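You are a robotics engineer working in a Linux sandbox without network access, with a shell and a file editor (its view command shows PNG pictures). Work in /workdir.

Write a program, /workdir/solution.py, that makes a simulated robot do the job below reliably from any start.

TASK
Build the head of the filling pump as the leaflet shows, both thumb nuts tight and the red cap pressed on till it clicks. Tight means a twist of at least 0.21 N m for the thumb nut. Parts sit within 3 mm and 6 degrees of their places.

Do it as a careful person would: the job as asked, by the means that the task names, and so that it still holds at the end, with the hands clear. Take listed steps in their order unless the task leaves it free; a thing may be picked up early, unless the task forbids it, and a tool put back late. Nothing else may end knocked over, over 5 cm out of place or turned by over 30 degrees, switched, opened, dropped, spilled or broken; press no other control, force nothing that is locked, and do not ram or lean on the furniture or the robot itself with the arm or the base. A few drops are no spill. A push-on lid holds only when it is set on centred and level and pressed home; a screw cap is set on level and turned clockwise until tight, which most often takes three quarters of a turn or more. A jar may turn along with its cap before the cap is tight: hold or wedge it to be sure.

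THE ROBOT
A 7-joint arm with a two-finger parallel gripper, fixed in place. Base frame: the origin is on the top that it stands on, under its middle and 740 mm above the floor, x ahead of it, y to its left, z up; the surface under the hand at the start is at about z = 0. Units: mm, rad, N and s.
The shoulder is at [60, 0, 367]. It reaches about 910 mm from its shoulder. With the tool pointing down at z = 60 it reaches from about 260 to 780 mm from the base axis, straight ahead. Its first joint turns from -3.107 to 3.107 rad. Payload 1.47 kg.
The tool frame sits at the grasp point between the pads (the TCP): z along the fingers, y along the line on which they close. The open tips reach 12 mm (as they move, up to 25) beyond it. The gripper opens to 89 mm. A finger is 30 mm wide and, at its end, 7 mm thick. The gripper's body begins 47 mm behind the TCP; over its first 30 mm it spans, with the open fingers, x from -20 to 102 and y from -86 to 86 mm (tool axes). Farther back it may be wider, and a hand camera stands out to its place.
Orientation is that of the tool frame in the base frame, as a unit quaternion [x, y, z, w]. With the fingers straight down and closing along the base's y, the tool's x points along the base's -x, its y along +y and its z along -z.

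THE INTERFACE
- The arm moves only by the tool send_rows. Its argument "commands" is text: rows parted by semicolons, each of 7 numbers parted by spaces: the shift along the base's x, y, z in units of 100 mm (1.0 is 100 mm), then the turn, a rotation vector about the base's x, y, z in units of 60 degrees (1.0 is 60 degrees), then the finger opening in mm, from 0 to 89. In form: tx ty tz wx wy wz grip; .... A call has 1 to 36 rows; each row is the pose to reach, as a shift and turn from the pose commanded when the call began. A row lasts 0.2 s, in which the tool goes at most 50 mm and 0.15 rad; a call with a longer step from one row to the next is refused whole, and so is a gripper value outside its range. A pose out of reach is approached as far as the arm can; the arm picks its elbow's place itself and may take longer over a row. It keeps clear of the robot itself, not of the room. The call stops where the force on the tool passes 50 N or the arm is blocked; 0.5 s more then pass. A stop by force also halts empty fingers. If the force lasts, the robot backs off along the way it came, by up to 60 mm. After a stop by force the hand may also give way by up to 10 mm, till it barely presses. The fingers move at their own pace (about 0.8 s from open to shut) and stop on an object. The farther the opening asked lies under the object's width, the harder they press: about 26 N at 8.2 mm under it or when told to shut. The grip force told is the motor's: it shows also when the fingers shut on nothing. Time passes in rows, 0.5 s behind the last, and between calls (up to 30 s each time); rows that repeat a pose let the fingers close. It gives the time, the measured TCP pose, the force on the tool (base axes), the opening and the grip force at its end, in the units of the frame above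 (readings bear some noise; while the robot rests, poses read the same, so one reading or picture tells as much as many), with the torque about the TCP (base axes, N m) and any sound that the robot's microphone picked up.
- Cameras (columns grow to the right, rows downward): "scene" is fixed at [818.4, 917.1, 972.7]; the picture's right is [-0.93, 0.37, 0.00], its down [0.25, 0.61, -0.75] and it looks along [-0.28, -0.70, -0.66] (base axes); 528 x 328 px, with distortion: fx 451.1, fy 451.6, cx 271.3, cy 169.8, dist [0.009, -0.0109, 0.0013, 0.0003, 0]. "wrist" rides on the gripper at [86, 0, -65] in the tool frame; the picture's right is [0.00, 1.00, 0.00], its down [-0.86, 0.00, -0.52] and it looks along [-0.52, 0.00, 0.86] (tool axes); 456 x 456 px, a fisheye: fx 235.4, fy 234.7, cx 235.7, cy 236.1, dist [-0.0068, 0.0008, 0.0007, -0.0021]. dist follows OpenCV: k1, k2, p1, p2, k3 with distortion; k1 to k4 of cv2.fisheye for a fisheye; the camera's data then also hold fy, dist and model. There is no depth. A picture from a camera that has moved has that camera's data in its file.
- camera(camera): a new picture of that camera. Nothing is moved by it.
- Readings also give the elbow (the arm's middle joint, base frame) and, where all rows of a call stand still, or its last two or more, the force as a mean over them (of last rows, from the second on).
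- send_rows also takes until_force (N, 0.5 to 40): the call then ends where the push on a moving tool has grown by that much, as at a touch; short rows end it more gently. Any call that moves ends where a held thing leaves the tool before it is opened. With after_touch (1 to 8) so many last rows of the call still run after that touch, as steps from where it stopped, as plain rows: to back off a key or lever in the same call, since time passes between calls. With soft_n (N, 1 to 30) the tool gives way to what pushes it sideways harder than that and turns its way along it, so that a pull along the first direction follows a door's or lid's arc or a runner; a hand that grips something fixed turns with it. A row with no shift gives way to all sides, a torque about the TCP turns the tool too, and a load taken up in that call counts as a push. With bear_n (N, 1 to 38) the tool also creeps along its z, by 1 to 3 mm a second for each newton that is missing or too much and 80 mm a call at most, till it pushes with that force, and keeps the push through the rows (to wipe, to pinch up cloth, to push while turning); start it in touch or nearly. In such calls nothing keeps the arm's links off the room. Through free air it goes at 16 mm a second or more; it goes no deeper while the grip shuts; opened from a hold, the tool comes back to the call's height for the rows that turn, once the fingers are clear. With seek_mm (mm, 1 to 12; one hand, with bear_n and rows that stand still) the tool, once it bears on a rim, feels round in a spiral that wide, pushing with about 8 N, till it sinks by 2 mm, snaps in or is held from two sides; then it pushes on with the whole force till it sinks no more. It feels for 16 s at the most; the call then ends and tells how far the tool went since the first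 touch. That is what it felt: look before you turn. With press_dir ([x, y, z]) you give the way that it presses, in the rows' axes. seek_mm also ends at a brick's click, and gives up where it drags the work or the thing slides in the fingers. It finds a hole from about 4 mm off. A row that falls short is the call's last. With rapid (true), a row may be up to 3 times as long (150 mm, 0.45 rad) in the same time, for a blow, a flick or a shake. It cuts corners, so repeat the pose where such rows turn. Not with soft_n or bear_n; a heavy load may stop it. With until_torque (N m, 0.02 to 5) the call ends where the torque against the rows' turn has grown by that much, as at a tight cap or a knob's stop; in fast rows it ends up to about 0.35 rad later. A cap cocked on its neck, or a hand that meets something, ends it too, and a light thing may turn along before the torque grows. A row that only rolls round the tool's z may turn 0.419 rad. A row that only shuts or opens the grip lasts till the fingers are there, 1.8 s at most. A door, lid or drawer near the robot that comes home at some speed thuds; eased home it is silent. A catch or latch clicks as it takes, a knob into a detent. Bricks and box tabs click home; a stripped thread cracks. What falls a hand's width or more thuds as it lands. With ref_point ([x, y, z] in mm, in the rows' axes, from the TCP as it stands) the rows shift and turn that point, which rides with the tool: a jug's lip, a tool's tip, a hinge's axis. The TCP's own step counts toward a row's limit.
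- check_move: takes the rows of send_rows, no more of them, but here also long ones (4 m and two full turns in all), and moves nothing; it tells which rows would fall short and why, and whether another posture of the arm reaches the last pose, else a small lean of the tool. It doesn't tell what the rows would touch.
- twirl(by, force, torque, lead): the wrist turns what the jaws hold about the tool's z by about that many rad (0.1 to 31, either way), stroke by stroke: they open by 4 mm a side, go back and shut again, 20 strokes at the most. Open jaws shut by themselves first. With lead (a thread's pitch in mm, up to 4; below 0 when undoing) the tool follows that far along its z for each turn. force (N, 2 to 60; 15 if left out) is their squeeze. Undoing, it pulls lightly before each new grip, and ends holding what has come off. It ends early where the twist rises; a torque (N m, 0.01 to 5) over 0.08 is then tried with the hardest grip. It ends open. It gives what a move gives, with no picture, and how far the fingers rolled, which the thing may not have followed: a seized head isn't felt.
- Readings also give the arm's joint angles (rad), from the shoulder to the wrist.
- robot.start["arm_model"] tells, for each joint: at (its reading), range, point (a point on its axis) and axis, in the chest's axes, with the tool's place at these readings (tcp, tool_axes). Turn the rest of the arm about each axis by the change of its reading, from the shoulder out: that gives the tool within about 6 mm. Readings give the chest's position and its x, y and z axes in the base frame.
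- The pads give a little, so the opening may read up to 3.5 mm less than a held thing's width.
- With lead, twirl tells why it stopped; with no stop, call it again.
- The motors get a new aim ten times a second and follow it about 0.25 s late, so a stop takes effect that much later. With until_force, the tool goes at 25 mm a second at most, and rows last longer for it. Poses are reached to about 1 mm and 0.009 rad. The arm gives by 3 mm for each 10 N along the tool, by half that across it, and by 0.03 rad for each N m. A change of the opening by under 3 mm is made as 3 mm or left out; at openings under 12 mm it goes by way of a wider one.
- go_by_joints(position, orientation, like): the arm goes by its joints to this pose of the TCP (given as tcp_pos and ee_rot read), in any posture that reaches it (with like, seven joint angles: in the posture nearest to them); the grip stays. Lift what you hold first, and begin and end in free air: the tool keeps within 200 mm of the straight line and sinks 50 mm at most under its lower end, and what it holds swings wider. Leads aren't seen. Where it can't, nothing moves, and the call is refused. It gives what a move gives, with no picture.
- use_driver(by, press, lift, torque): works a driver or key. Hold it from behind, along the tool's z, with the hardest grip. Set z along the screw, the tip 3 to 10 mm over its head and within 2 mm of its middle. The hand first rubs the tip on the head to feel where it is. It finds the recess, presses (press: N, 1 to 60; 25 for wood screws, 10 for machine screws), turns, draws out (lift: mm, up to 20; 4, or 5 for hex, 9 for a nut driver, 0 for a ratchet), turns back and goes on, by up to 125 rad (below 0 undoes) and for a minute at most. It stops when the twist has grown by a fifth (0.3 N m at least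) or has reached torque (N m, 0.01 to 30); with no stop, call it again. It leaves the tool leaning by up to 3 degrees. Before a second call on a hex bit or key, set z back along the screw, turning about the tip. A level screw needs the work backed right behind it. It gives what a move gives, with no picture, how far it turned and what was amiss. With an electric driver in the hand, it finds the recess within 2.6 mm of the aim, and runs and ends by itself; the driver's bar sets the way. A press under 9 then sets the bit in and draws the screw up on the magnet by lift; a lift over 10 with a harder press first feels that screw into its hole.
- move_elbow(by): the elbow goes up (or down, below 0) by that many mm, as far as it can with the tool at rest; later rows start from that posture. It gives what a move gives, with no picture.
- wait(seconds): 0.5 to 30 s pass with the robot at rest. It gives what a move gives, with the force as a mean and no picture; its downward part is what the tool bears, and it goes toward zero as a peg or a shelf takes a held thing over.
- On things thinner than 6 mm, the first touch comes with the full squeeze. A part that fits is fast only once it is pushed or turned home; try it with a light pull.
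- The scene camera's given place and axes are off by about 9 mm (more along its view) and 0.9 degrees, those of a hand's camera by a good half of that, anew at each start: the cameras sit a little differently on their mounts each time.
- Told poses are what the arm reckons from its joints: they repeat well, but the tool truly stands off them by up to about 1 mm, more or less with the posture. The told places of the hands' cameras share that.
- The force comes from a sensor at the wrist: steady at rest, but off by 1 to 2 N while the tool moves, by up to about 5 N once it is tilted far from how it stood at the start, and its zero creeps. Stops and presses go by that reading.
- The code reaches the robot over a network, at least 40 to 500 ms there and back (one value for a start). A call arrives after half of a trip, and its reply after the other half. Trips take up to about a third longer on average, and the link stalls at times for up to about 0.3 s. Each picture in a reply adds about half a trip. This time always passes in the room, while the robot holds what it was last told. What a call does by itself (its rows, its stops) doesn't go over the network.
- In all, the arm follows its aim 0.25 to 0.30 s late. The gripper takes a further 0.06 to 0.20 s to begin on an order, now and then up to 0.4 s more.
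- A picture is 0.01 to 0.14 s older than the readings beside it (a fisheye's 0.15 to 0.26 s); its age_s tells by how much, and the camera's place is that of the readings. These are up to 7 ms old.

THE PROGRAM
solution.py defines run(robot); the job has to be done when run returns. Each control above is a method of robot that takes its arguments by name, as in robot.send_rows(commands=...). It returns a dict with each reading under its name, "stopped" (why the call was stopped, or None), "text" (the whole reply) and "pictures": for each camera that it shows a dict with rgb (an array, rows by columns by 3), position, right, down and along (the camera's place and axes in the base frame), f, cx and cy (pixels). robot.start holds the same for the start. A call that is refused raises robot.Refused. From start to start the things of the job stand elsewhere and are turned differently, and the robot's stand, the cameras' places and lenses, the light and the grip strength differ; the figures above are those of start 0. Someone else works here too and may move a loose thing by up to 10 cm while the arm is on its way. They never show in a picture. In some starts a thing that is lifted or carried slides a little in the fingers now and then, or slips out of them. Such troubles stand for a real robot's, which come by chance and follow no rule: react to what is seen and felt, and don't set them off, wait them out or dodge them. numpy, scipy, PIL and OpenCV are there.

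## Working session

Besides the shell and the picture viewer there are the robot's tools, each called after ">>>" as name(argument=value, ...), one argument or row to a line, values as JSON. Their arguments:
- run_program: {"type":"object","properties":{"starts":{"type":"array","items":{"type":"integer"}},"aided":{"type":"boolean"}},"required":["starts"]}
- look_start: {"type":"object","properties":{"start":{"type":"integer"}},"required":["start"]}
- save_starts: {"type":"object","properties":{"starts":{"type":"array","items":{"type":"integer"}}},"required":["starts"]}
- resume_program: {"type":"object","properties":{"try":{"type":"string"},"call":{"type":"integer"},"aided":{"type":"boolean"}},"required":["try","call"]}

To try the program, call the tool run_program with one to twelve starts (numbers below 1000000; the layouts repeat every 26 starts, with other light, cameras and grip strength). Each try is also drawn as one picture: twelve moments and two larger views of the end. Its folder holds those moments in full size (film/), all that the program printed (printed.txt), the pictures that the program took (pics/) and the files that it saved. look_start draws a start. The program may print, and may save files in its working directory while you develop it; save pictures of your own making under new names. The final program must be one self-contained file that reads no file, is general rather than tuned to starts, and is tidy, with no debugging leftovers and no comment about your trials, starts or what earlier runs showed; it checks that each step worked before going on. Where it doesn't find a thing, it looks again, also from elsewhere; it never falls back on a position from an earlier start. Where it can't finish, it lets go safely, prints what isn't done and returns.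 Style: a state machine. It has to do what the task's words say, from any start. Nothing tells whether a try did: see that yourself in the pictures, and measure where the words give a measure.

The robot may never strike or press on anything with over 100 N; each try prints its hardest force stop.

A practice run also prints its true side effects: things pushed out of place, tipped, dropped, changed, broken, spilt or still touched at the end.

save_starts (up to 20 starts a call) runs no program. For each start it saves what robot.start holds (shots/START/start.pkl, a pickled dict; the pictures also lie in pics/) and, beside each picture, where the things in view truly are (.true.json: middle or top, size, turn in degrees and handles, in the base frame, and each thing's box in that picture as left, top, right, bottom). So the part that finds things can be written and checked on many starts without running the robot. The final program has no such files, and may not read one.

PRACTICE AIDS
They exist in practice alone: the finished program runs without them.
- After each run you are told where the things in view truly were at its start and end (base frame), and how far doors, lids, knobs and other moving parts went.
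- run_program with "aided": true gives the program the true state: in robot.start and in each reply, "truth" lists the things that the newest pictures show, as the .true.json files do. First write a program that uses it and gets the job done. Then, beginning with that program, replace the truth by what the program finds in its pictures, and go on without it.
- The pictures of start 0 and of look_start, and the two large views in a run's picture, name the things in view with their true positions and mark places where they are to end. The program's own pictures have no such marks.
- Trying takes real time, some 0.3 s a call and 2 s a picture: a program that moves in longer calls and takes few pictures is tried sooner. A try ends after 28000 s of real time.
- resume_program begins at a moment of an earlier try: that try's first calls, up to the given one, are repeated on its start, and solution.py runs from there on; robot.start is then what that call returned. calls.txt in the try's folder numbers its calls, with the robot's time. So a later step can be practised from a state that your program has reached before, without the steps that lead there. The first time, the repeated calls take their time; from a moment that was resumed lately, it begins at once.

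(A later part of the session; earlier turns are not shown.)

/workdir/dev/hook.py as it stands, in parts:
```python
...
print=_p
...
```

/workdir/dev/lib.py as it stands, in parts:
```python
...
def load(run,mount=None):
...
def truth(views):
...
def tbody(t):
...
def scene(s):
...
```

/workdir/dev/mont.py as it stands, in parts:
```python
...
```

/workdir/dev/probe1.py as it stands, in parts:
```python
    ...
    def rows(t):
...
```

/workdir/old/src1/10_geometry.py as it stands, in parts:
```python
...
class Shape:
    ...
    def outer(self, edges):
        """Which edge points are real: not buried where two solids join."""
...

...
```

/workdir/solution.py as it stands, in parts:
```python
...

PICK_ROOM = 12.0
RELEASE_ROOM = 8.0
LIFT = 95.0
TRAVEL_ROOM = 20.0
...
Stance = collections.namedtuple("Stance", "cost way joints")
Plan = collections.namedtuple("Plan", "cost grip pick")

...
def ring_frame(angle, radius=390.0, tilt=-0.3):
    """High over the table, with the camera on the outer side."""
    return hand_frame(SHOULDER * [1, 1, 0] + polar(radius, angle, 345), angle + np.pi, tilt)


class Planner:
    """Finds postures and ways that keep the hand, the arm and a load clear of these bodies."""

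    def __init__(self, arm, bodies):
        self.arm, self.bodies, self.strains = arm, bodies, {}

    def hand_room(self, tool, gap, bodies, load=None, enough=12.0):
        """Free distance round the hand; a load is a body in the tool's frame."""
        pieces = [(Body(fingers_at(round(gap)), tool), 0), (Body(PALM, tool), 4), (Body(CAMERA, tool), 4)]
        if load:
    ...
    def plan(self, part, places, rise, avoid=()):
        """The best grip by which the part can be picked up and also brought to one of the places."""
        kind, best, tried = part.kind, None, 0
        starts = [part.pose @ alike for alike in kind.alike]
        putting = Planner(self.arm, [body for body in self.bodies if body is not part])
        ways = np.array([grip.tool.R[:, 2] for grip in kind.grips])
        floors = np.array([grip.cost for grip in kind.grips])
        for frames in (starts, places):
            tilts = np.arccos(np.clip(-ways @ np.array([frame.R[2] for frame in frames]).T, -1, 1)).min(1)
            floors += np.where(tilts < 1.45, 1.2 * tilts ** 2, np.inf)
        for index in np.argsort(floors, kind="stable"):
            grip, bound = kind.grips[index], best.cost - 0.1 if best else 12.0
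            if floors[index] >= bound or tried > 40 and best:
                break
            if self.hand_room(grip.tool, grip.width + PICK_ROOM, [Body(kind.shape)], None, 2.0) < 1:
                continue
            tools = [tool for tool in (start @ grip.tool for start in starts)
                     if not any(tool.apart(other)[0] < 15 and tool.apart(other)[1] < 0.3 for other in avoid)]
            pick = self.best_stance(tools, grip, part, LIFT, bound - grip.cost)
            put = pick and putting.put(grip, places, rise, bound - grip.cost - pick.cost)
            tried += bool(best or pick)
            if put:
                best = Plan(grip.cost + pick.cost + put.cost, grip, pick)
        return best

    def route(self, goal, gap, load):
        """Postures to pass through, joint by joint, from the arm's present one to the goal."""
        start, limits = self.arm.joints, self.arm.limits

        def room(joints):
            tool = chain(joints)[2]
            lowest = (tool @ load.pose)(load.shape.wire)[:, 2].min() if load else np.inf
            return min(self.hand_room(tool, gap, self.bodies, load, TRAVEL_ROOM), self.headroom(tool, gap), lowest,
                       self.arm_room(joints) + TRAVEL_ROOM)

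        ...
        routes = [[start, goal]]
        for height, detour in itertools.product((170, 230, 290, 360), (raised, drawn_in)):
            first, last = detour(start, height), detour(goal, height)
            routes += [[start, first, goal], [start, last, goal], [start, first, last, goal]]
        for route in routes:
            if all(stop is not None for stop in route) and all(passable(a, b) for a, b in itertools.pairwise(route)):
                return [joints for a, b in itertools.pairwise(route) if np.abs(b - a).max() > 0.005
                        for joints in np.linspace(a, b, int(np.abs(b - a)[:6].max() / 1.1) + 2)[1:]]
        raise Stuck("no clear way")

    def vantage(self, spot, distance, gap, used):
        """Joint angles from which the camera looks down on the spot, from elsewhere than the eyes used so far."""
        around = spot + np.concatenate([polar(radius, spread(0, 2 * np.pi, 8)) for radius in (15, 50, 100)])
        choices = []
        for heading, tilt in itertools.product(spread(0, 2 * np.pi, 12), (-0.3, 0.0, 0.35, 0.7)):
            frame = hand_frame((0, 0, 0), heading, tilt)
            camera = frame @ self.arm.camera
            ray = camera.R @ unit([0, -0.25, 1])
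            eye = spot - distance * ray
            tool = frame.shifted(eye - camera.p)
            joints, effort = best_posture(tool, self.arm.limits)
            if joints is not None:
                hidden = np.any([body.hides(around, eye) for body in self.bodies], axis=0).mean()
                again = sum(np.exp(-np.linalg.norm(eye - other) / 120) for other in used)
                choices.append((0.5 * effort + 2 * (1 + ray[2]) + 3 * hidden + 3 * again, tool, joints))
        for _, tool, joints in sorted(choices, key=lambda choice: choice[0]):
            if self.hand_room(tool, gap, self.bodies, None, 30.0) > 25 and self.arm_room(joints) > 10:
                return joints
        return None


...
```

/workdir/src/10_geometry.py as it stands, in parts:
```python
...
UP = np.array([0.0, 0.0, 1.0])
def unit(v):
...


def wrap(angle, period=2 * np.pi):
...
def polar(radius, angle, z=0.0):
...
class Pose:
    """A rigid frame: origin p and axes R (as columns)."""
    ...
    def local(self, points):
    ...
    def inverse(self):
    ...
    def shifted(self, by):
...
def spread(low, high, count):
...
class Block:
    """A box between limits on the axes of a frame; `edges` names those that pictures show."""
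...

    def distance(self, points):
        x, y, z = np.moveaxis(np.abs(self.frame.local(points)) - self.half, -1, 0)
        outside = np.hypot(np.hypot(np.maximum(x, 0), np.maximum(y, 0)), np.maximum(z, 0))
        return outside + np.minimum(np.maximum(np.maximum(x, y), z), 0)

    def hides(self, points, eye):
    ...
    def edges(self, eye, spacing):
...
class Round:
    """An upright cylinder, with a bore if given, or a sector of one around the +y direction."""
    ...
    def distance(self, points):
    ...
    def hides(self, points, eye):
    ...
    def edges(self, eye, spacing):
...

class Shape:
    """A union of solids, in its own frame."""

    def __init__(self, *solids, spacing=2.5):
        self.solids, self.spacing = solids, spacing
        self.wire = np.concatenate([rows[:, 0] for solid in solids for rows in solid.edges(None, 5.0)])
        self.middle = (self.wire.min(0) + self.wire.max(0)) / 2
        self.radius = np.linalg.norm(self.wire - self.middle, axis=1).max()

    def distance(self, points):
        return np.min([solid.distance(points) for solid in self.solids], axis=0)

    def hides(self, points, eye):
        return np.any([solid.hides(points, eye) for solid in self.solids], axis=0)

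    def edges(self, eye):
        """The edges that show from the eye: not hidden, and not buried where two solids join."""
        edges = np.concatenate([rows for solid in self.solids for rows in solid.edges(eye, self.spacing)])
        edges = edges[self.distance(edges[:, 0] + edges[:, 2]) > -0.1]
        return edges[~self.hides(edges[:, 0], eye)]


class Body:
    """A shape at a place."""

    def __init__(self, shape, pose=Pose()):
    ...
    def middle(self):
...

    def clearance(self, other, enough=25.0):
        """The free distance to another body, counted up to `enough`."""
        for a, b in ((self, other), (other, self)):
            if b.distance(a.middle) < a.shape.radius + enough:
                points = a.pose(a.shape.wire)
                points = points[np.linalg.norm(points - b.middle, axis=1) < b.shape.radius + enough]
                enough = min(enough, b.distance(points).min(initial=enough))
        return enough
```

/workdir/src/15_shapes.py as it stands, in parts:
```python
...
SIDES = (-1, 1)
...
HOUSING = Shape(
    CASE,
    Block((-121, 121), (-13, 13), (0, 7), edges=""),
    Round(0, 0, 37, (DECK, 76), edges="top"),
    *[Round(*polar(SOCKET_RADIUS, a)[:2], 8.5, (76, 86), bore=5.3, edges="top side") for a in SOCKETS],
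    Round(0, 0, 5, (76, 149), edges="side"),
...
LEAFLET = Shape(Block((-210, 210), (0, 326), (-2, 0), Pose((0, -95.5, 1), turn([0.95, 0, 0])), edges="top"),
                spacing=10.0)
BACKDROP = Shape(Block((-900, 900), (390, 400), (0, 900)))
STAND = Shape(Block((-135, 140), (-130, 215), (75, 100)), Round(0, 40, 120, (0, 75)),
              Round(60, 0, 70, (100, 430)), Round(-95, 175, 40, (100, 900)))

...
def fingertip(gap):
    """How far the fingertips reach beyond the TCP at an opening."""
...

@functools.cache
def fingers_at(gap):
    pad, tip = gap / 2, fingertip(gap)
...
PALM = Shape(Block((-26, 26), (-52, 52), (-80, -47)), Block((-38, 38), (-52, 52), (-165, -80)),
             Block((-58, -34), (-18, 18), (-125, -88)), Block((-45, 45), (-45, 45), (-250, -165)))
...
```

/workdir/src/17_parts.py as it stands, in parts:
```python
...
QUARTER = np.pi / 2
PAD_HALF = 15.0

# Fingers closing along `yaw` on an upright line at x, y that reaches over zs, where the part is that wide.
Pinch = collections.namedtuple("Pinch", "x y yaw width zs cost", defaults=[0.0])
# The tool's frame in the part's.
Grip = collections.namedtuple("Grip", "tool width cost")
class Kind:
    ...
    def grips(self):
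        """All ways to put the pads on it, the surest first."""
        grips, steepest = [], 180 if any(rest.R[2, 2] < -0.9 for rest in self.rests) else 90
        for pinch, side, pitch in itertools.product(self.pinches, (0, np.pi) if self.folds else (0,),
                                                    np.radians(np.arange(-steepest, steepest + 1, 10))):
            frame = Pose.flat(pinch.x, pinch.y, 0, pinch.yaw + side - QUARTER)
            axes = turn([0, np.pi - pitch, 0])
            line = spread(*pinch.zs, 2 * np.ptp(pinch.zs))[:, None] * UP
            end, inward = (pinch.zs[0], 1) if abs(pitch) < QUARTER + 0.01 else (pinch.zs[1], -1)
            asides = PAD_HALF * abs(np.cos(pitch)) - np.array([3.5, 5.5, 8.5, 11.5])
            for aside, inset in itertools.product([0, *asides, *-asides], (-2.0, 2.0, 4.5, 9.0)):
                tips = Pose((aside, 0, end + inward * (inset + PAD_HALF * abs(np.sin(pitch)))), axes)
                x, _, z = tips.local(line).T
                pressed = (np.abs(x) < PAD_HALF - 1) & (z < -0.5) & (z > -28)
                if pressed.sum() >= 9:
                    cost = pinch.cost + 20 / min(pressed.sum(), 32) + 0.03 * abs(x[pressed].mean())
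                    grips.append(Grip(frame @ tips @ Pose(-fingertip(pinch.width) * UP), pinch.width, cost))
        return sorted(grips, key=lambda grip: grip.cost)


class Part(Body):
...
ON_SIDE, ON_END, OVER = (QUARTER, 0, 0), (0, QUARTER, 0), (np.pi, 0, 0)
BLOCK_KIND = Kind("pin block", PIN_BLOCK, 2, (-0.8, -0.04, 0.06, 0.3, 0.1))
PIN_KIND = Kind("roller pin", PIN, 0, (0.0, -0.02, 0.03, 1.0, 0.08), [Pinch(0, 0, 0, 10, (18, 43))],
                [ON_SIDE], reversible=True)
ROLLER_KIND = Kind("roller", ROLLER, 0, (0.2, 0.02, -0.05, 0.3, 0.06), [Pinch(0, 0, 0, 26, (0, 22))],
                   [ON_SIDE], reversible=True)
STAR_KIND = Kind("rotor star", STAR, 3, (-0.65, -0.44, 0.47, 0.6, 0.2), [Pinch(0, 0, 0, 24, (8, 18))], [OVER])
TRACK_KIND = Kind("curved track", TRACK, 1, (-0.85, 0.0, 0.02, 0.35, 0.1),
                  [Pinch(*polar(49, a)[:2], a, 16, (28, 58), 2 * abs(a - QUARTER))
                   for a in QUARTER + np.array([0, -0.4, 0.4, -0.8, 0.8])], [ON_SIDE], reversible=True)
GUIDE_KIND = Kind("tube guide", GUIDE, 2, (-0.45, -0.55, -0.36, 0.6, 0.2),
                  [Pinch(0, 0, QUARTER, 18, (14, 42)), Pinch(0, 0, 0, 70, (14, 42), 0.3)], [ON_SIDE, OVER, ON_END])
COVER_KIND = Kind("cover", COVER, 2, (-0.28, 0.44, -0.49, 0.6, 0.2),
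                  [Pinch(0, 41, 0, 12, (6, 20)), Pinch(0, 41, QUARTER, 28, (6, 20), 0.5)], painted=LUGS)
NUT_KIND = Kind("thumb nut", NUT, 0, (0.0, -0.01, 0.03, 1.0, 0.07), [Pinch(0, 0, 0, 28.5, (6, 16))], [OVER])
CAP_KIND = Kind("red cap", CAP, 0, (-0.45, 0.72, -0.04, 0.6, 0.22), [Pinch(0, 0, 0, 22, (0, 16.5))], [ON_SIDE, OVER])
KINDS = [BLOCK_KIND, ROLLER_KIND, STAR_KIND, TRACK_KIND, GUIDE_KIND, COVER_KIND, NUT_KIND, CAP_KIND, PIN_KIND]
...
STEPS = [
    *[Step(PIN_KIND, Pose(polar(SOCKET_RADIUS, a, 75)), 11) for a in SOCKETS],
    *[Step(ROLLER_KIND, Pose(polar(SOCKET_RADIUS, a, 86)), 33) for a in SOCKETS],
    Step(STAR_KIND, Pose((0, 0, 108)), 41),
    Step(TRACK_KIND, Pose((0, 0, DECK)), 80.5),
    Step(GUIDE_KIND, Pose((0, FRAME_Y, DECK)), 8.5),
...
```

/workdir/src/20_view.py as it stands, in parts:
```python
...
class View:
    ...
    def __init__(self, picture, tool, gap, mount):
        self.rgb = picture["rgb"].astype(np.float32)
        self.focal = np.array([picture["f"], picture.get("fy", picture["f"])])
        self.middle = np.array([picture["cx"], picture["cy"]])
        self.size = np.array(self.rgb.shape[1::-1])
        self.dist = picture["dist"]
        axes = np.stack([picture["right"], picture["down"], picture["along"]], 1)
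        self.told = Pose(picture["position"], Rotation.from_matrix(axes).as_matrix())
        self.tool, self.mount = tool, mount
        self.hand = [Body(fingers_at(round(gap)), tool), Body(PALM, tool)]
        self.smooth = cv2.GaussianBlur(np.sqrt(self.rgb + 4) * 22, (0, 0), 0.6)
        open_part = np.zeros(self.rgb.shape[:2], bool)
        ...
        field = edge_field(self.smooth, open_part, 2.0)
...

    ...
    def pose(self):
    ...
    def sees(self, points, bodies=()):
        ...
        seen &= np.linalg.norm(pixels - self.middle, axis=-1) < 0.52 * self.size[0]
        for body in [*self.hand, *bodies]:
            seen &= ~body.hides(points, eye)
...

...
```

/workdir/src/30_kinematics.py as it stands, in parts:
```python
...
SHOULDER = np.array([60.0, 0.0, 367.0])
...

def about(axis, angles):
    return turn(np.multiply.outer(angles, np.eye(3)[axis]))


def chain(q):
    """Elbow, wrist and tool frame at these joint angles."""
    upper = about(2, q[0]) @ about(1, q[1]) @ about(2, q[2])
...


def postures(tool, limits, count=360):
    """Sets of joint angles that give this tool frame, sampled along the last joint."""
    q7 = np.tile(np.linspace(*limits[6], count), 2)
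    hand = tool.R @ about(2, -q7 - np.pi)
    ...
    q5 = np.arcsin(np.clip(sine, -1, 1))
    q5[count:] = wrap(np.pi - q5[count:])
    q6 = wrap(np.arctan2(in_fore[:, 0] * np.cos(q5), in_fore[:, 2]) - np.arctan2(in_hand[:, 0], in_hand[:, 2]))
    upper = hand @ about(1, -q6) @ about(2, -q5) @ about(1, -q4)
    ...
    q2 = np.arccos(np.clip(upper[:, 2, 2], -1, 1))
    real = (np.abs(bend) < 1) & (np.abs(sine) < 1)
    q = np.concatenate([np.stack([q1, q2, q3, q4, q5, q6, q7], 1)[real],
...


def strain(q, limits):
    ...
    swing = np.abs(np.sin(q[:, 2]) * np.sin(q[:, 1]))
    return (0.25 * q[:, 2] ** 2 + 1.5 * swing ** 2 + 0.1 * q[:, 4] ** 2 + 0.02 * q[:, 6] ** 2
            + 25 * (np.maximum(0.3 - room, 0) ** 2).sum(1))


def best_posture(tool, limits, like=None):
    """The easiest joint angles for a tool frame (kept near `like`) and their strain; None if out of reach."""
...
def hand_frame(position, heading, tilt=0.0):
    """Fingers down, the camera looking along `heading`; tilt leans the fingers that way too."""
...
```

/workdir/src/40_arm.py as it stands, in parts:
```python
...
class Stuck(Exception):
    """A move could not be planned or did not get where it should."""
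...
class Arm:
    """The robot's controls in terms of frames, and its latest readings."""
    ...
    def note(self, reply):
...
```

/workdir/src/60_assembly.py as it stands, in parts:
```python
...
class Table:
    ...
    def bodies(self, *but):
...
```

```bash
cd /workdir
cp -r src old/src_013 && python - <<'E'
s=open('src/10_geometry.py').read()
a=s.index("class Shape:"); b=s.index("    def distance(self, points):\n        return np.min([solid")
s=s[:a]+'''class Shape:
    """A union of solids, in its own frame."""

    def __init__(self, *solids, spacing=2.5):
        self.solids, self.spacing = solids, spacing
        wires = [np.concatenate([rows[:, 0] for rows in solid.edges(None, 5.0)]) for solid in solids]
        self.wire = np.concatenate(wires)
        self.boxes = [(wire.min(0) - 1, wire.max(0) + 1) for wire in [self.wire, *wires]]
        self.middle = np.mean(self.boxes[0], axis=0)
        self.radius = np.linalg.norm(self.wire - self.middle, axis=1).max()

    def nearest(self, points, enough):
        """The least distance of the points, counted up to `enough`."""
        for solid, (low, high) in zip([None, *self.solids], self.boxes):
            x, y, z = (np.abs(points - (low + high) / 2) < (high - low) / 2 + enough).T
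            near = points[x & y & z]
            if solid is None:
                points = near
            elif len(near):
                enough = min(enough, solid.distance(near).min())
            if not len(points):
                break
        return enough

'''+s[b:]
a=s.index("    def clearance(self, other")
s=s[:a]+'''    def clearance(self, other, enough=25.0, shifts=np.zeros((1, 3))):
        """The free distance to another body, counted up to `enough`, while this one is moved by the shifts."""
        apart = np.linalg.norm(self.middle + shifts - other.middle, axis=1) - self.shape.radius - other.shape.radius
        shifts = shifts[apart < enough]
        for a, b, sign in ((self, other, 1), (other, self, -1)) if len(shifts) else ():
            points = (b.pose.inverse() @ a.pose)(a.shape.wire) + sign * (shifts @ b.pose.R)[:, None]
            enough = b.shape.nearest(points.reshape(-1, 3), enough)
        return enough
'''
open('src/10_geometry.py','w').write(s)

s=open('src/15_shapes.py').read()
a=s.index("@functools.cache\ndef fingers_at")
s=s[:a]+'''PALM = [Block((-29, 29), (-55, 55), (-80, -45)), Block((-42, 42), (-56, 56), (-165, -78)),
        Block((-62, -34), (-22, 22), (-129, -84)), Block((-49, 49), (-49, 49), (-250, -165))]
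CAMERA = [Block((70, 118), (-21, 21), (-111, -62)), Block((37, 104), (-16, 16), (-144, -91))]


@functools.cache
def hand_at(gap, camera=True):
    """The hand in the tool's frame, opened by a whole number of millimetres."""
    pad, tip = gap / 2, fingertip(gap)
    steps = ((15.5, 7, tip - 10, tip), (16, 14, tip - 42, tip - 10), (15, 28, tip - 54, tip - 42),
             (15, 41, tip - 66, tip - 54), (15, min(52, 88 - pad), -95, tip - 66))
    fingers = [Block((-x, x), (pad * s, (pad + thick) * s), zs) for x, thick, *zs in steps for s in SIDES]
    return Shape(*fingers, *PALM, *CAMERA * camera)
'''
s=s.replace("Round(60, 0, 70, (100, 430)), Round(-95, 175, 40, (100, 900)))","Round(60, 0, 80, (100, 430)), Round(-95, 175, 65, (100, 900)))")
open('src/15_shapes.py','w').write(s)

s=open('src/20_view.py').read()
s=s.replace("self.hand = [Body(fingers_at(round(gap)), tool), Body(PALM, tool)]","self.hand = Body(hand_at(round(gap), camera=False), tool)")
s=s.replace("for body in [*self.hand, *bodies]:","for body in [self.hand, *bodies]:")
open('src/20_view.py','w').write(s)

s=open('src/30_kinematics.py').read()
a=s.index("def about("); b=s.index("def chain(")
s=s[:a]+'''def about(axis, angles):
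    cross = np.cross(np.eye(3), np.eye(3)[axis])
    return np.eye(3) + np.multiply.outer(np.sin(angles), cross) + np.multiply.outer(1 - np.cos(angles), cross @ cross)


'''+s[b:]
s=s.replace('''def postures(tool, limits, count=360):
    """Sets of joint angles that give this tool frame, sampled along the last joint."""
    q7 = np.tile(np.linspace(*limits[6], count), 2)''','''def postures(tool, limits):
    """Sets of joint angles that give this tool frame with the wrist not rolled over, sampled along the last joint."""
    q7 = np.linspace(*limits[6], 360)''')
s=s.replace("    q5[count:] = wrap(np.pi - q5[count:])\n","")
s=s.replace("(np.abs(sine) < 1)","(np.abs(sine) < 0.97)")
s=s.replace("0.1 * q[:, 4] ** 2 + 0.02 * q[:, 6] ** 2","0.3 * q[:, 4] ** 2 + 0.03 * q[:, 6] ** 2")
open('src/30_kinematics.py','w').write(s)

s=open('src/17_parts.py').read()
s=s.replace('''# Fingers closing along `yaw` on an upright line at x, y that reaches over zs, where the part is that wide.
Pinch = collections.namedtuple("Pinch", "x y yaw width zs cost", defaults=[0.0])''','''# Fingers closing along `yaw` on an upright line at x, y that reaches over zs, where the part is that wide;
# margins: how near to the pads' edge that line may come, where their middle cannot get to it.
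Pinch = collections.namedtuple("Pinch", "x y yaw width zs cost margins", defaults=[0.0, (3.5, 5.5, 9.0)])''')
s=s.replace("np.array([3.5, 5.5, 8.5, 11.5])","np.array(pinch.margins)")
s=s.replace("2 * abs(a - QUARTER))","2 * abs(a - QUARTER), ())")
s=s.replace("[Pinch(0, 0, QUARTER, 18, (14, 42)), Pinch(0, 0, 0, 70, (14, 42), 0.3)]","[Pinch(0, 0, QUARTER, 18, (14, 42), 0, ()), Pinch(0, 0, 0, 70, (14, 42), 0.3, (9.0,))],\n                 ")
s=s.replace("[Pinch(0, 41, 0, 12, (6, 20)), Pinch(0, 41, QUARTER, 28, (6, 20), 0.5)]","[Pinch(0, 41, 0, 12, (6, 20), 0, ()), Pinch(0, 41, QUARTER, 28, (6, 20), 0.5, ())]")
open('src/17_parts.py','w').write(s)
E
cat > src/50_planner.py <<'E'
# ---------------------------------------------------------------- planning

PICK_ROOM = 12.0
RELEASE_ROOM = 8.0
LIFT = 95.0
TRAVEL_ROOM = 20.0
STEEPEST = 1.45

# A frame of the tool at a part. Its ways are lists of shifts from there out to free air: one for the open
# hand and one for the hand with the part in it. The joint angles are those at the end of the first.
Stance = collections.namedtuple("Stance", "cost tool open_way loaded_way joints")
Plan = collections.namedtuple("Plan", "cost grip pick")


def tilt_cost(tilt):
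    return np.where(tilt < STEEPEST, 1.2 * tilt ** 2, np.inf)


def bearing(point):
    return np.arctan2(point[1] - SHOULDER[1], point[0] - SHOULDER[0])


def ring_frame(angle, radius=390.0, tilt=-0.3):
    """High over the table, with the camera on the outer side."""
    return hand_frame(SHOULDER * [1, 1, 0] + polar(radius, angle, 345), angle + np.pi, tilt)


def room_round(body, others, enough, way=()):
    """The free distance round a body, counted up to `enough`, where it is or all along a way."""
    legs = [np.linspace(a, b, int(np.linalg.norm(b - a) / 14) + 2) for a, b in itertools.pairwise([0 * UP, *way])]
    for other in others:
        enough = body.clearance(other, enough, np.concatenate(legs or [[0 * UP]]))
        if enough < -3:
            break
    return enough


def lowest(body):
    return (body.shape.wire @ body.pose.R[2]).min() + body.pose.p[2]


class Planner:
    """Finds postures and ways that keep the hand, the arm and a load clear of these bodies."""

    def __init__(self, arm, bodies):
        self.arm, self.bodies, self.strains = arm, bodies, {}
        self.frees = functools.cache(self.way_frees)

    def arm_room(self, joints):
        elbow, wrist, _ = chain(joints)
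        points = np.linspace(elbow, wrist, 10)
        return min(points[:, 2].min(), *(body.shape.nearest(body.pose.local(points), 90) for body in self.bodies)) - 50

    def effort(self, tool):
        """What it costs the arm to hold the tool so."""
        key, tilt = (*np.round(tool.p / 12), *np.round(tool.R[:, ::2].ravel() * 30)), np.pi - tool.lean
        if key not in self.strains:
            self.strains[key] = best_posture(tool, self.arm.limits)[1] if tilt < STEEPEST else np.inf
        return tilt_cost(tilt) + 0.5 * self.strains[key]

    def way_frees(self, part, way):
        """Whether a part comes no nearer to anything on this way than it is now."""
        others = [body for body in self.bodies if part.clearance(body, 0.0) > -4]
        return room_round(part, others, 2.0, np.array(way)) > room_round(part, others, 2.0) - 0.5

    @staticmethod
    def ways(tool, rise, straight):
        yield [rise * UP]
        if not straight:
            for back in (-40 * tool.R[:, 2], -90 * tool.R[:, 2]):
                yield [back, back * [1, 1, 0] + rise * UP]
            for length, angle in itertools.product((15, 40, 90), spread(0, 2 * np.pi, 8)):
                yield [4 * UP, polar(length, angle, 4), polar(length, angle, rise)]

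    def stance(self, tool, grip, part, rise, bound):
        """What it takes to work at this tool frame. With `part` given, that part is picked up there."""
        hand = Body(hand_at(round(grip.width + (PICK_ROOM if part else RELEASE_ROOM))), tool)
        closed = Body(hand_at(round(grip.width)), tool)
        headroom = lowest(closed)
        cost = self.effort(tool) + 0.4 * max(0, 4 - headroom)
        room = room_round(hand, self.bodies, 12.0) if cost < bound and headroom > 1.2 else 0
        if room < 1.5:
            return None
        pinched = tool([(0, 0, fingertip(grip.width) + beyond) for beyond in (-8, 2)])
        hidden = np.any([body.hides(pinched, tool(self.arm.camera.p)) for body in self.bodies], axis=0)
        cost += 2 / room - 2 / 12 + 0.6 * hidden.mean()
        joints = best_posture(tool, self.arm.limits)[0]
        if cost >= bound or joints is None or self.arm_room(joints) < 0:
            return None

        def first_way(body, others, fits=lambda way: True):
            for way in filter(fits, self.ways(tool, rise, not part)):
                if room_round(body, others, 2.0, way) > 1.2:
                    end = best_posture(tool.shifted(way[-1]), self.arm.limits, joints)[0]
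                    if (end is not None and np.abs(end - joints).max() < 0.9 and self.arm_room(end) > 0
                            and room_round(Body(body.shape, tool.shifted(way[-1])), self.bodies, 9.0) > 8):
                        return way, end
            return None, None

        way, end = first_way(hand, self.bodies + ([part] if part else []))
        loaded = way
        if way and part:
            loaded = first_way(closed, self.bodies, lambda way: self.frees(part, tuple(map(tuple, way))))[0]
        return loaded and Stance(cost + 0.15 * (len(way) + len(loaded) - 2), tool, way, loaded, end)

    def best_stance(self, tools, grip, part, rise, bound=np.inf):
        best = None
        for tool in sorted(tools, key=self.effort):
            best = self.stance(tool, grip, part, rise, best.cost - 0.03 if best else bound) or best
        return best

    def put(self, grip, places, rise, bound=np.inf):
        return self.best_stance([place @ grip.tool for place in places], grip, None, rise, bound)

    def plan(self, part, places, rise, avoid):
        """The best grip by which the part can be picked up and also brought to one of the places."""
        kind, best, tried = part.kind, None, 0
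        starts = [part.pose @ alike for alike in kind.alike]
        pointing = np.array([grip.tool.R[:, 2] for grip in kind.grips])
        floors = np.array([grip.cost for grip in kind.grips])
        for frames in (starts, places):
            downward = (-pointing @ np.array([frame.R[2] for frame in frames]).T).max(1)
            floors += tilt_cost(np.arccos(np.clip(downward, -1, 1)))
        for index in np.argsort(floors, kind="stable"):
            grip, bound = kind.grips[index], best.cost - 0.1 if best else 10.0
            if floors[index] >= bound or best and tried > 40:
                break
            tools = [tool for tool in (start @ grip.tool for start in starts) if not shunned(tool, avoid)]
            pick = self.best_stance(tools, grip, part, LIFT, bound - grip.cost)
            put = pick and self.put(grip, places, rise, bound - grip.cost - pick.cost)
            tried += bool(best)
            if put:
                best = Plan(grip.cost + pick.cost + put.cost, grip, pick)
        return best

    def route(self, goal, gap, load):
        """Postures to pass through, joint by joint, from the arm's present one to the goal."""
        start, limits = self.arm.joints, self.arm.limits

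        def room(joints):
            tool = chain(joints)[2]
            pieces = [Body(hand_at(round(gap)), tool)] + ([Body(load.shape, tool @ load.pose)] if load else [])
            return min(self.arm_room(joints) + TRAVEL_ROOM,
                       *(min(room_round(piece, self.bodies, TRAVEL_ROOM), lowest(piece)) for piece in pieces))

        ends = [(chain(joints)[2].p, room(joints)) for joints in (start, goal)]

        def passable(a, b):
            for joints in np.linspace(a, b, int(np.abs(b - a).max() / 0.04) + 4)[1:-1]:
                place = chain(joints)[2].p
                needed = min(free - 2 + 0.15 * np.linalg.norm(place - end) for end, free in ends)
                if room(joints) < min(needed, TRAVEL_ROOM - 1):
                    return False
            return True

        def raised(joints, height):
            tool = chain(joints)[2]
            return best_posture(tool.shifted(max(0, height - tool.p[2]) * UP), limits, joints)[0]

        def on_ring(joints, height):
            tool = chain(joints)[2]
            return best_posture(Pose(ring_frame(bearing(tool.p)).p * [1, 1, 0] + height * UP, tool.R), limits, joints)[0]

        routes = [[start, goal]]
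        for height in (170, 230, 290, 360):
            firsts, lasts = ([detour(joints, height) for detour in (raised, on_ring)] for joints in (start, goal))
            routes += [[start, stop, goal] for stop in firsts + lasts]
            routes += [[start, first, last, goal] for first in firsts for last in lasts]
        for route in routes:
            if all(stop is not None for stop in route) and all(passable(a, b) for a, b in itertools.pairwise(route)):
                return [joints for a, b in itertools.pairwise(route) if np.abs(b - a).max() > 0.005
                        for joints in np.linspace(a, b, int(np.abs(b - a)[:6].max() / 1.1) + 2)[1:]]
        raise Stuck("no clear way")

    def vantage(self, spot, distance, used):
        """Joint angles from which the camera looks down on the spot, from elsewhere than the eyes used so far."""
        around = spot + np.concatenate([polar(radius, spread(0, 2 * np.pi, 8)) for radius in (15, 50, 100)])
        choices = []
        for heading, tilt in itertools.product(spread(0, 2 * np.pi, 12), (-0.3, 0.0, 0.35, 0.7)):
            frame = hand_frame((0, 0, 0), heading, tilt)
            camera = frame @ self.arm.camera
            ray = camera.R @ unit([0, -0.25, 1])
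            eye = spot - distance * ray
            tool = frame.shifted(eye - camera.p)
            joints, effort = best_posture(tool, self.arm.limits)
            if joints is not None:
                hidden = np.any([body.hides(around, eye) for body in self.bodies], axis=0).mean()
                again = sum(np.exp(-np.linalg.norm(eye - other) / 120) for other in used)
                choices.append((0.5 * effort + 2 * (1 + ray[2]) + 3 * hidden + 3 * again, tool, joints))
        for _, tool, joints in sorted(choices, key=lambda choice: choice[0]):
            if room_round(Body(hand_at(89), tool), self.bodies, 30.0) > 25 and self.arm_room(joints) > 10:
                return joints
        return None


def shunned(tool, avoid):
    return any(distance < 25 and angle < 0.45 for distance, angle in map(tool.apart, avoid))
E
python - <<'E'
s=open('/workdir/src/17_parts.py').read()
s=s.replace('''                if pressed.sum() >= 9:
                    cost = pinch.cost + 20 / min(pressed.sum(), 32) + 0.03 * abs(x[pressed].mean())
                    grips.append(Grip(frame @ tips @ Pose(-fingertip(pinch.width) * UP), pinch.width, cost))
''','''                tool = frame @ tips @ Pose(-fingertip(pinch.width) * UP)
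                hand = Body(hand_at(round(pinch.width + PICK_ROOM)), tool)
                if pressed.sum() >= 9 and hand.clearance(Body(self.shape), 2.0) > 1:
                    cost = pinch.cost + 20 / min(pressed.sum(), 32) + 0.03 * abs(x[pressed].mean())
                    grips.append(Grip(tool, pinch.width, cost))
''').replace("PAD_HALF = 15.0\n","PAD_HALF = 15.0\nPICK_ROOM = 12.0\nRELEASE_ROOM = 8.0\n")
open('/workdir/src/17_parts.py','w').write(s)
s=open('/workdir/src/50_planner.py').read()
s=s.replace("PICK_ROOM = 12.0\nRELEASE_ROOM = 8.0\n","")
open('/workdir/src/50_planner.py','w').write(s)
E
cat dev/t12.py; python - <<'E'
import pickle,glob,re,numpy as np
H={}
for s,r in pickle.load(open('/workdir/dev/h.pkl','rb')).items(): H[s%26]=(r[0][:2],r[1],r[3][:2],r[4])
print({k:(np.round(v[0]),round(np.degrees(v[1])),np.round(v[2])) for k,v in H.items()})
E
ls shots | tr '\n' ' '
```

```text
exec(open('dev/lib.py').read())
import json
KN={'roller pin':PIN_KIND,'pump roller':ROLLER_KIND,'rotor star':STAR_KIND,'curved track':TRACK_KIND,'tube guide':GUIDE_KIND,'pump cover':COVER_KIND,'thumb nut':NUT_KIND,'shaft cap':CAP_KIND,'pin block':BLOCK_KIND}
class Rb: pass
t0=time.time(); print({k.name:len(k.grips) for k in KN.values()},time.time()-t0)
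for s in eval(sys.argv[1]):
    V,H,Lf=scene(s); T=truth(V)
    rb=Rb(); rb.start=pickle.load(open(f'shots/{s%26}/start.pkl','rb')); arm=Arm(rb)
    loose=[Part(KN[t['name']],tbody(t).pose) for t in T if t['name']!='leaflet']; fitted=[]
    line=''
    for st in STEPS:
        c=[p for p in loose if p.kind is st.kind]
        if not c: continue
        p=c[0]; t0=time.time()
        pl=Planner(arm,[H,Lf,Body(STAND)]+loose+fitted)
        seat=H.pose@st.seat
        plan=pl.plan(p,[seat@a for a in st.kind.alike],175-st.seat.p[2])
        loose.remove(p); fitted.append(Part(st.kind,seat))
        if plan:
            g=plan.grip; w=plan.pick.way
            line+=' | %s c%.1f t%d x%.0f z%.0f%s %.0fs'%(st.kind.name.split()[-1][:3],plan.cost,np.degrees(np.pi-w[0].lean),g.tool.local((0,0,10))[0],g.tool((0,0,fingertip(g.width)))[2],'S' if len(w)>2 else '',time.time()-t0)
        else: line+=' | %s NONE %.0fs'%(st.kind.name,time.time()-t0)
    print(s,line,flush=True)
{0: (array([427.,  -4.]), -135, array([ 708., -137.])), 1: (array([ 392., -108.]), -135, array([ 603., -306.])), 2: (array([357., -74.]), -135, array([ 507., -304.])), 3: (array([355., 350.]), -90, array([634., 385.])), 4: (array([462.,  31.]), -135, array([ 718., -106.])), 5: (array([428., -74.]), -135, array([ 702., -173.])), 6: (array([305.,  99.]), -90, array([572.,  61.])), 7: (array([356., 149.]), -90, array([655., 151.])), 8: (array([427., -75.]), -135, array([ 639., -273.])), 9: (array([354., -50.]), -90, array([646., -65.])), 10: (array([430., -78.]), -136, array([ 600., -316.])), 11: (array([499.,  -4.]), -135, array([ 677., -220.]))}
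0 1 10 11 12 13 14 15 16 17 18 19 2 20 21 22 23 24 25 3 4 5 6 7 8 9 
```

```bash
cd /workdir && cat >> dev/lib.py <<'E'
TK={'roller pin':PIN_KIND,'pump roller':ROLLER_KIND,'rotor star':STAR_KIND,'curved track':TRACK_KIND,'tube guide':GUIDE_KIND,'pump cover':COVER_KIND,'thumb nut':NUT_KIND,'shaft cap':CAP_KIND,'pin block':BLOCK_KIND}
def layouts():
    import os
    D=pickle.load(open('dev/layouts.pkl','rb')) if os.path.exists('dev/layouts.pkl') else {}
    for f in sorted(glob.glob('runs/*/log.pkl')):
        s=int(f.split('start')[1].split('/')[0]); run=f[:-8]
        if s%26 in D or int(f[5:8])<11: continue
        if f[5:8]=='011': V,H,Lf=scene(s); D[s%26]=((H.pose.p,H.pose.R),[(Lf.pose.p,Lf.pose.R)],truth(V)); continue
        V=load(run); n=[v for v in V if v.note['housing'] and v.note['state'] not in('survey','measure')]
        if n and V[0].truth: D[s%26]=(n[0].note['housing'],n[0].note['fixed'][3:],truth(V[:9]))
    pickle.dump(D,open('dev/layouts.pkl','wb')); return D
E
cat > dev/t12.py <<'E'
exec(open('dev/lib.py').read())
t0=time.time(); print({k.name:len(k.grips) for k in KINDS},time.time()-t0)
D=layouts(); arm=Arm(_Rb)
for s in eval(sys.argv[1]):
    if s not in D: continue
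    h,lf,T=D[s]; H=Body(HOUSING,Pose(*h)); fixed=[Body(STAND),H,Body(BACKDROP,H.pose)]+[Body(LEAFLET,Pose(*p)) for p in lf]
    loose=[]
    for t in T:
        if t['name']=='leaflet': continue
        p=Part(TK[t['name']],tbody(t).pose)
        if not p.kind.folds: p.pose=Pose(p.pose.p,H.pose.R)
        if not any(o.kind is p.kind and o.pose.apart(p.pose)[0]<5 for o in loose): loose.append(p)
    fitted=[]; line=''
    for st in STEPS:
        c=[p for p in loose if p.kind is st.kind]; seat=H.pose@st.seat
        if c:
            p=c[0]; t0=time.time(); loose.remove(p)
            pl=Planner(arm,fixed+loose+fitted)
            plan=pl.plan(p,[seat@a for a in st.kind.alike],180-st.seat.p[2],[]); dt=time.time()-t0
            if plan:
                g=plan.grip; k=plan.pick; tilt=np.degrees(np.pi-k.tool.lean)
                if plan.cost>2.2 or tilt>15 or dt>5 or len(k.open_way)+len(k.loaded_way)>2:
                    line+='\n   %s %s c%.1f t%d x%.0f z%.0f ways %d %d %.0fs q %s'%(st.kind.name,p.middle[:2].round(),plan.cost,tilt,g.tool.local((0,0,10))[0],g.tool((0,0,fingertip(g.width)))[2],len(k.open_way),len(k.loaded_way),dt,k.joints)
            else: line+='\n   %s %s NONE %.0fs'%(st.kind.name,p.middle[:2].round(),dt)
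        fitted.append(Part(st.kind,seat))
    print(s,line,flush=True)
E
(timeout 550 python dev/t12.py "range(0,8)" > /tmp/a.txt 2>&1 &  sleep 20; timeout 530 python dev/t12.py "range(8,26)" > /tmp/b.txt 2>&1; wait); cat /tmp/a.txt /tmp/b.txt
```

```text
Traceback (most recent call last):
  File "/workdir/dev/t12.py", line 1, in <module>
    exec(open('dev/lib.py').read())
    ~~~~^^^^^^^^^^^^^^^^^^^^^^^^^^^
  File "<string>", line 2, in <module>
  File "solution", line 384
    , [ON_SIDE, OVER, ON_END])
    ^
SyntaxError: invalid syntax
Traceback (most recent call last):
  File "/workdir/dev/t12.py", line 1, in <module>
    exec(open('dev/lib.py').read())
    ~~~~^^^^^^^^^^^^^^^^^^^^^^^^^^^
  File "<string>", line 2, in <module>
  File "solution", line 384
    , [ON_SIDE, OVER, ON_END])
    ^
SyntaxError: invalid syntax
```

```bash
cd /workdir && python - <<'E'
s=open('src/17_parts.py').read()
s=s.replace("(9.0,))],\n                 , [ON_SIDE","(9.0,))],\n                  [ON_SIDE")
open('src/17_parts.py','w').write(s)
E
export OMP_NUM_THREADS=1; (timeout 550 python dev/t12.py "range(0,8)" > /tmp/a.txt 2>&1 &  sleep 40; timeout 510 python dev/t12.py "range(8,26)" > /tmp/b.txt 2>&1; wait); cat /tmp/a.txt /tmp/b.txt
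```

```text
{'pin block': 0, 'roller': 364, 'rotor star': 137, 'curved track': 148, 'tube guide': 1032, 'cover': 36, 'thumb nut': 221, 'red cap': 504, 'roller pin': 408} 2.0462534427642822
0 
1 
   rotor star [827.  84.] c2.7 t20 x-12 z15 ways 1 1 1s q [ 0.1   1.12  0.01  0.98 -0.08  0.69  0.18]
   thumb nut [168. -98.] c3.4 t29 x-7 z12 ways 1 1 10s q [-0.19 -0.23 -0.28  2.96 -0.36  0.92  2.99]
   thumb nut [  16. -230.] c1.7 t9 x-5 z7 ways 1 1 28s q [-1.93 -0.22  0.14  2.95  0.23  0.57 -2.78]
2 
   thumb nut [ 362. -213.] c2.3 t9 x-10 z7 ways 1 1 3s q [-0.83  0.18  0.13  2.48  0.19  0.6   0.71]
   thumb nut [  -2. -161.] c2.3 t20 x8 z9 ways 1 1 6s q [-1.79 -0.29 -0.07  2.99 -0.16  0.78 -0.14]
3 
   roller [535. 682.] c2.8 t39 x-9 z14 ways 1 1 3s q [ 0.94  1.2   0.05  1.05  0.13  0.2  -0.23]
   tube guide [460. 728.] c2.7 t39 x-14 z28 ways 1 1 1s q [ 1.13  1.18 -0.11  1.06 -0.28  0.24  0.5 ]
   thumb nut [ 205. -138.] c1.9 t9 x-6 z7 ways 1 1 36s q [-0.82 -0.29  0.07  3.01  0.04  0.6  -0.01]
   red cap [298.  53.] c1.7 t0 x6 z4 ways 1 1 20s q [-0.18 -0.27  0.51  3.01  0.35  0.38  2.87]
4 
   tube guide [387. 161.] c2.1 t9 x3 z26 ways 1 1 6s q [ 0.66  0.12 -0.14  2.51 -0.17  0.65 -0.6 ]
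5 
   rotor star [759. 329.] c2.7 t20 x-12 z15 ways 1 1 1s q [ 0.5   1.11 -0.05  1.   -0.16  0.73  0.55]
   curved track [ 206. -141.] c1.8 t9 x5 z40 ways 1 3 7s q [-0.67 -0.43 -0.07  2.99 -0.25  0.71 -0.69]
   thumb nut [  23. -241.] c1.7 t9 x-5 z7 ways 1 1 20s q [-1.98 -0.21  0.22  2.94  0.34  0.55 -2.59]
6 
   roller pin [325. 307.] c1.2 t9 x-8 z25 ways 1 1 7s q [ 0.74  0.07  0.12  2.63  0.09  0.27 -0.28]
7 
   thumb nut [221. 183.] c2.8 t0 x-10 z8 ways 3 3 4s q [ 1.25 -0.27 -0.4   3.01 -0.27  0.39 -1.23]
{'pin block': 0, 'roller': 364, 'rotor star': 137, 'curved track': 148, 'tube guide': 1032, 'cover': 36, 'thumb nut': 221, 'red cap': 504, 'roller pin': 408} 2.7085912227630615
8 
   curved track [ 155. -180.] c2.3 t20 x11 z42 ways 1 1 11s q [-0.66 -0.4  -0.18  2.96 -0.58  0.79 -0.76]
9 
   roller [214. 149.] c1.5 t9 x-9 z7 ways 1 1 24s q [ 0.5  -0.31  0.33  3.01  0.18  0.61  3.  ]
   thumb nut [244. -44.] NONE 3s
10 
11 
14 
   roller pin [396. 296.] c1.0 t0 x0 z20 ways 1 1 5s q [ 0.73  0.25 -0.01  2.33  0.    0.57 -0.06]
   thumb nut [154. -89.] c3.1 t29 x9 z12 ways 2 2 5s q [-0.42 -0.22  0.02  2.96 -0.24  0.9  -0.2 ]
15 
   curved track [ 156. -110.] NONE 1s
20 
   curved track [ 242. -129.] c1.4 t9 x5 z40 ways 1 1 5s q [-0.73 -0.34  0.13  2.91  0.24  0.72  0.52]
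   tube guide [424. 180.] c3.4 t19 x0 z24 ways 1 1 2s q [ 1.03  0.22 -0.42  2.43 -0.46  0.6   2.1 ]
24 
   roller pin [360. 232.] c1.1 t0 x0 z20 ways 1 1 5s q [ 0.63  0.07  0.02  2.58 -0.    0.49 -0.13]
   tube guide [188.  75.] c2.7 t20 x9 z24 ways 2 2 6s q [ 0.66 -0.36 -0.17  3.01 -0.07  0.84  0.08]
```

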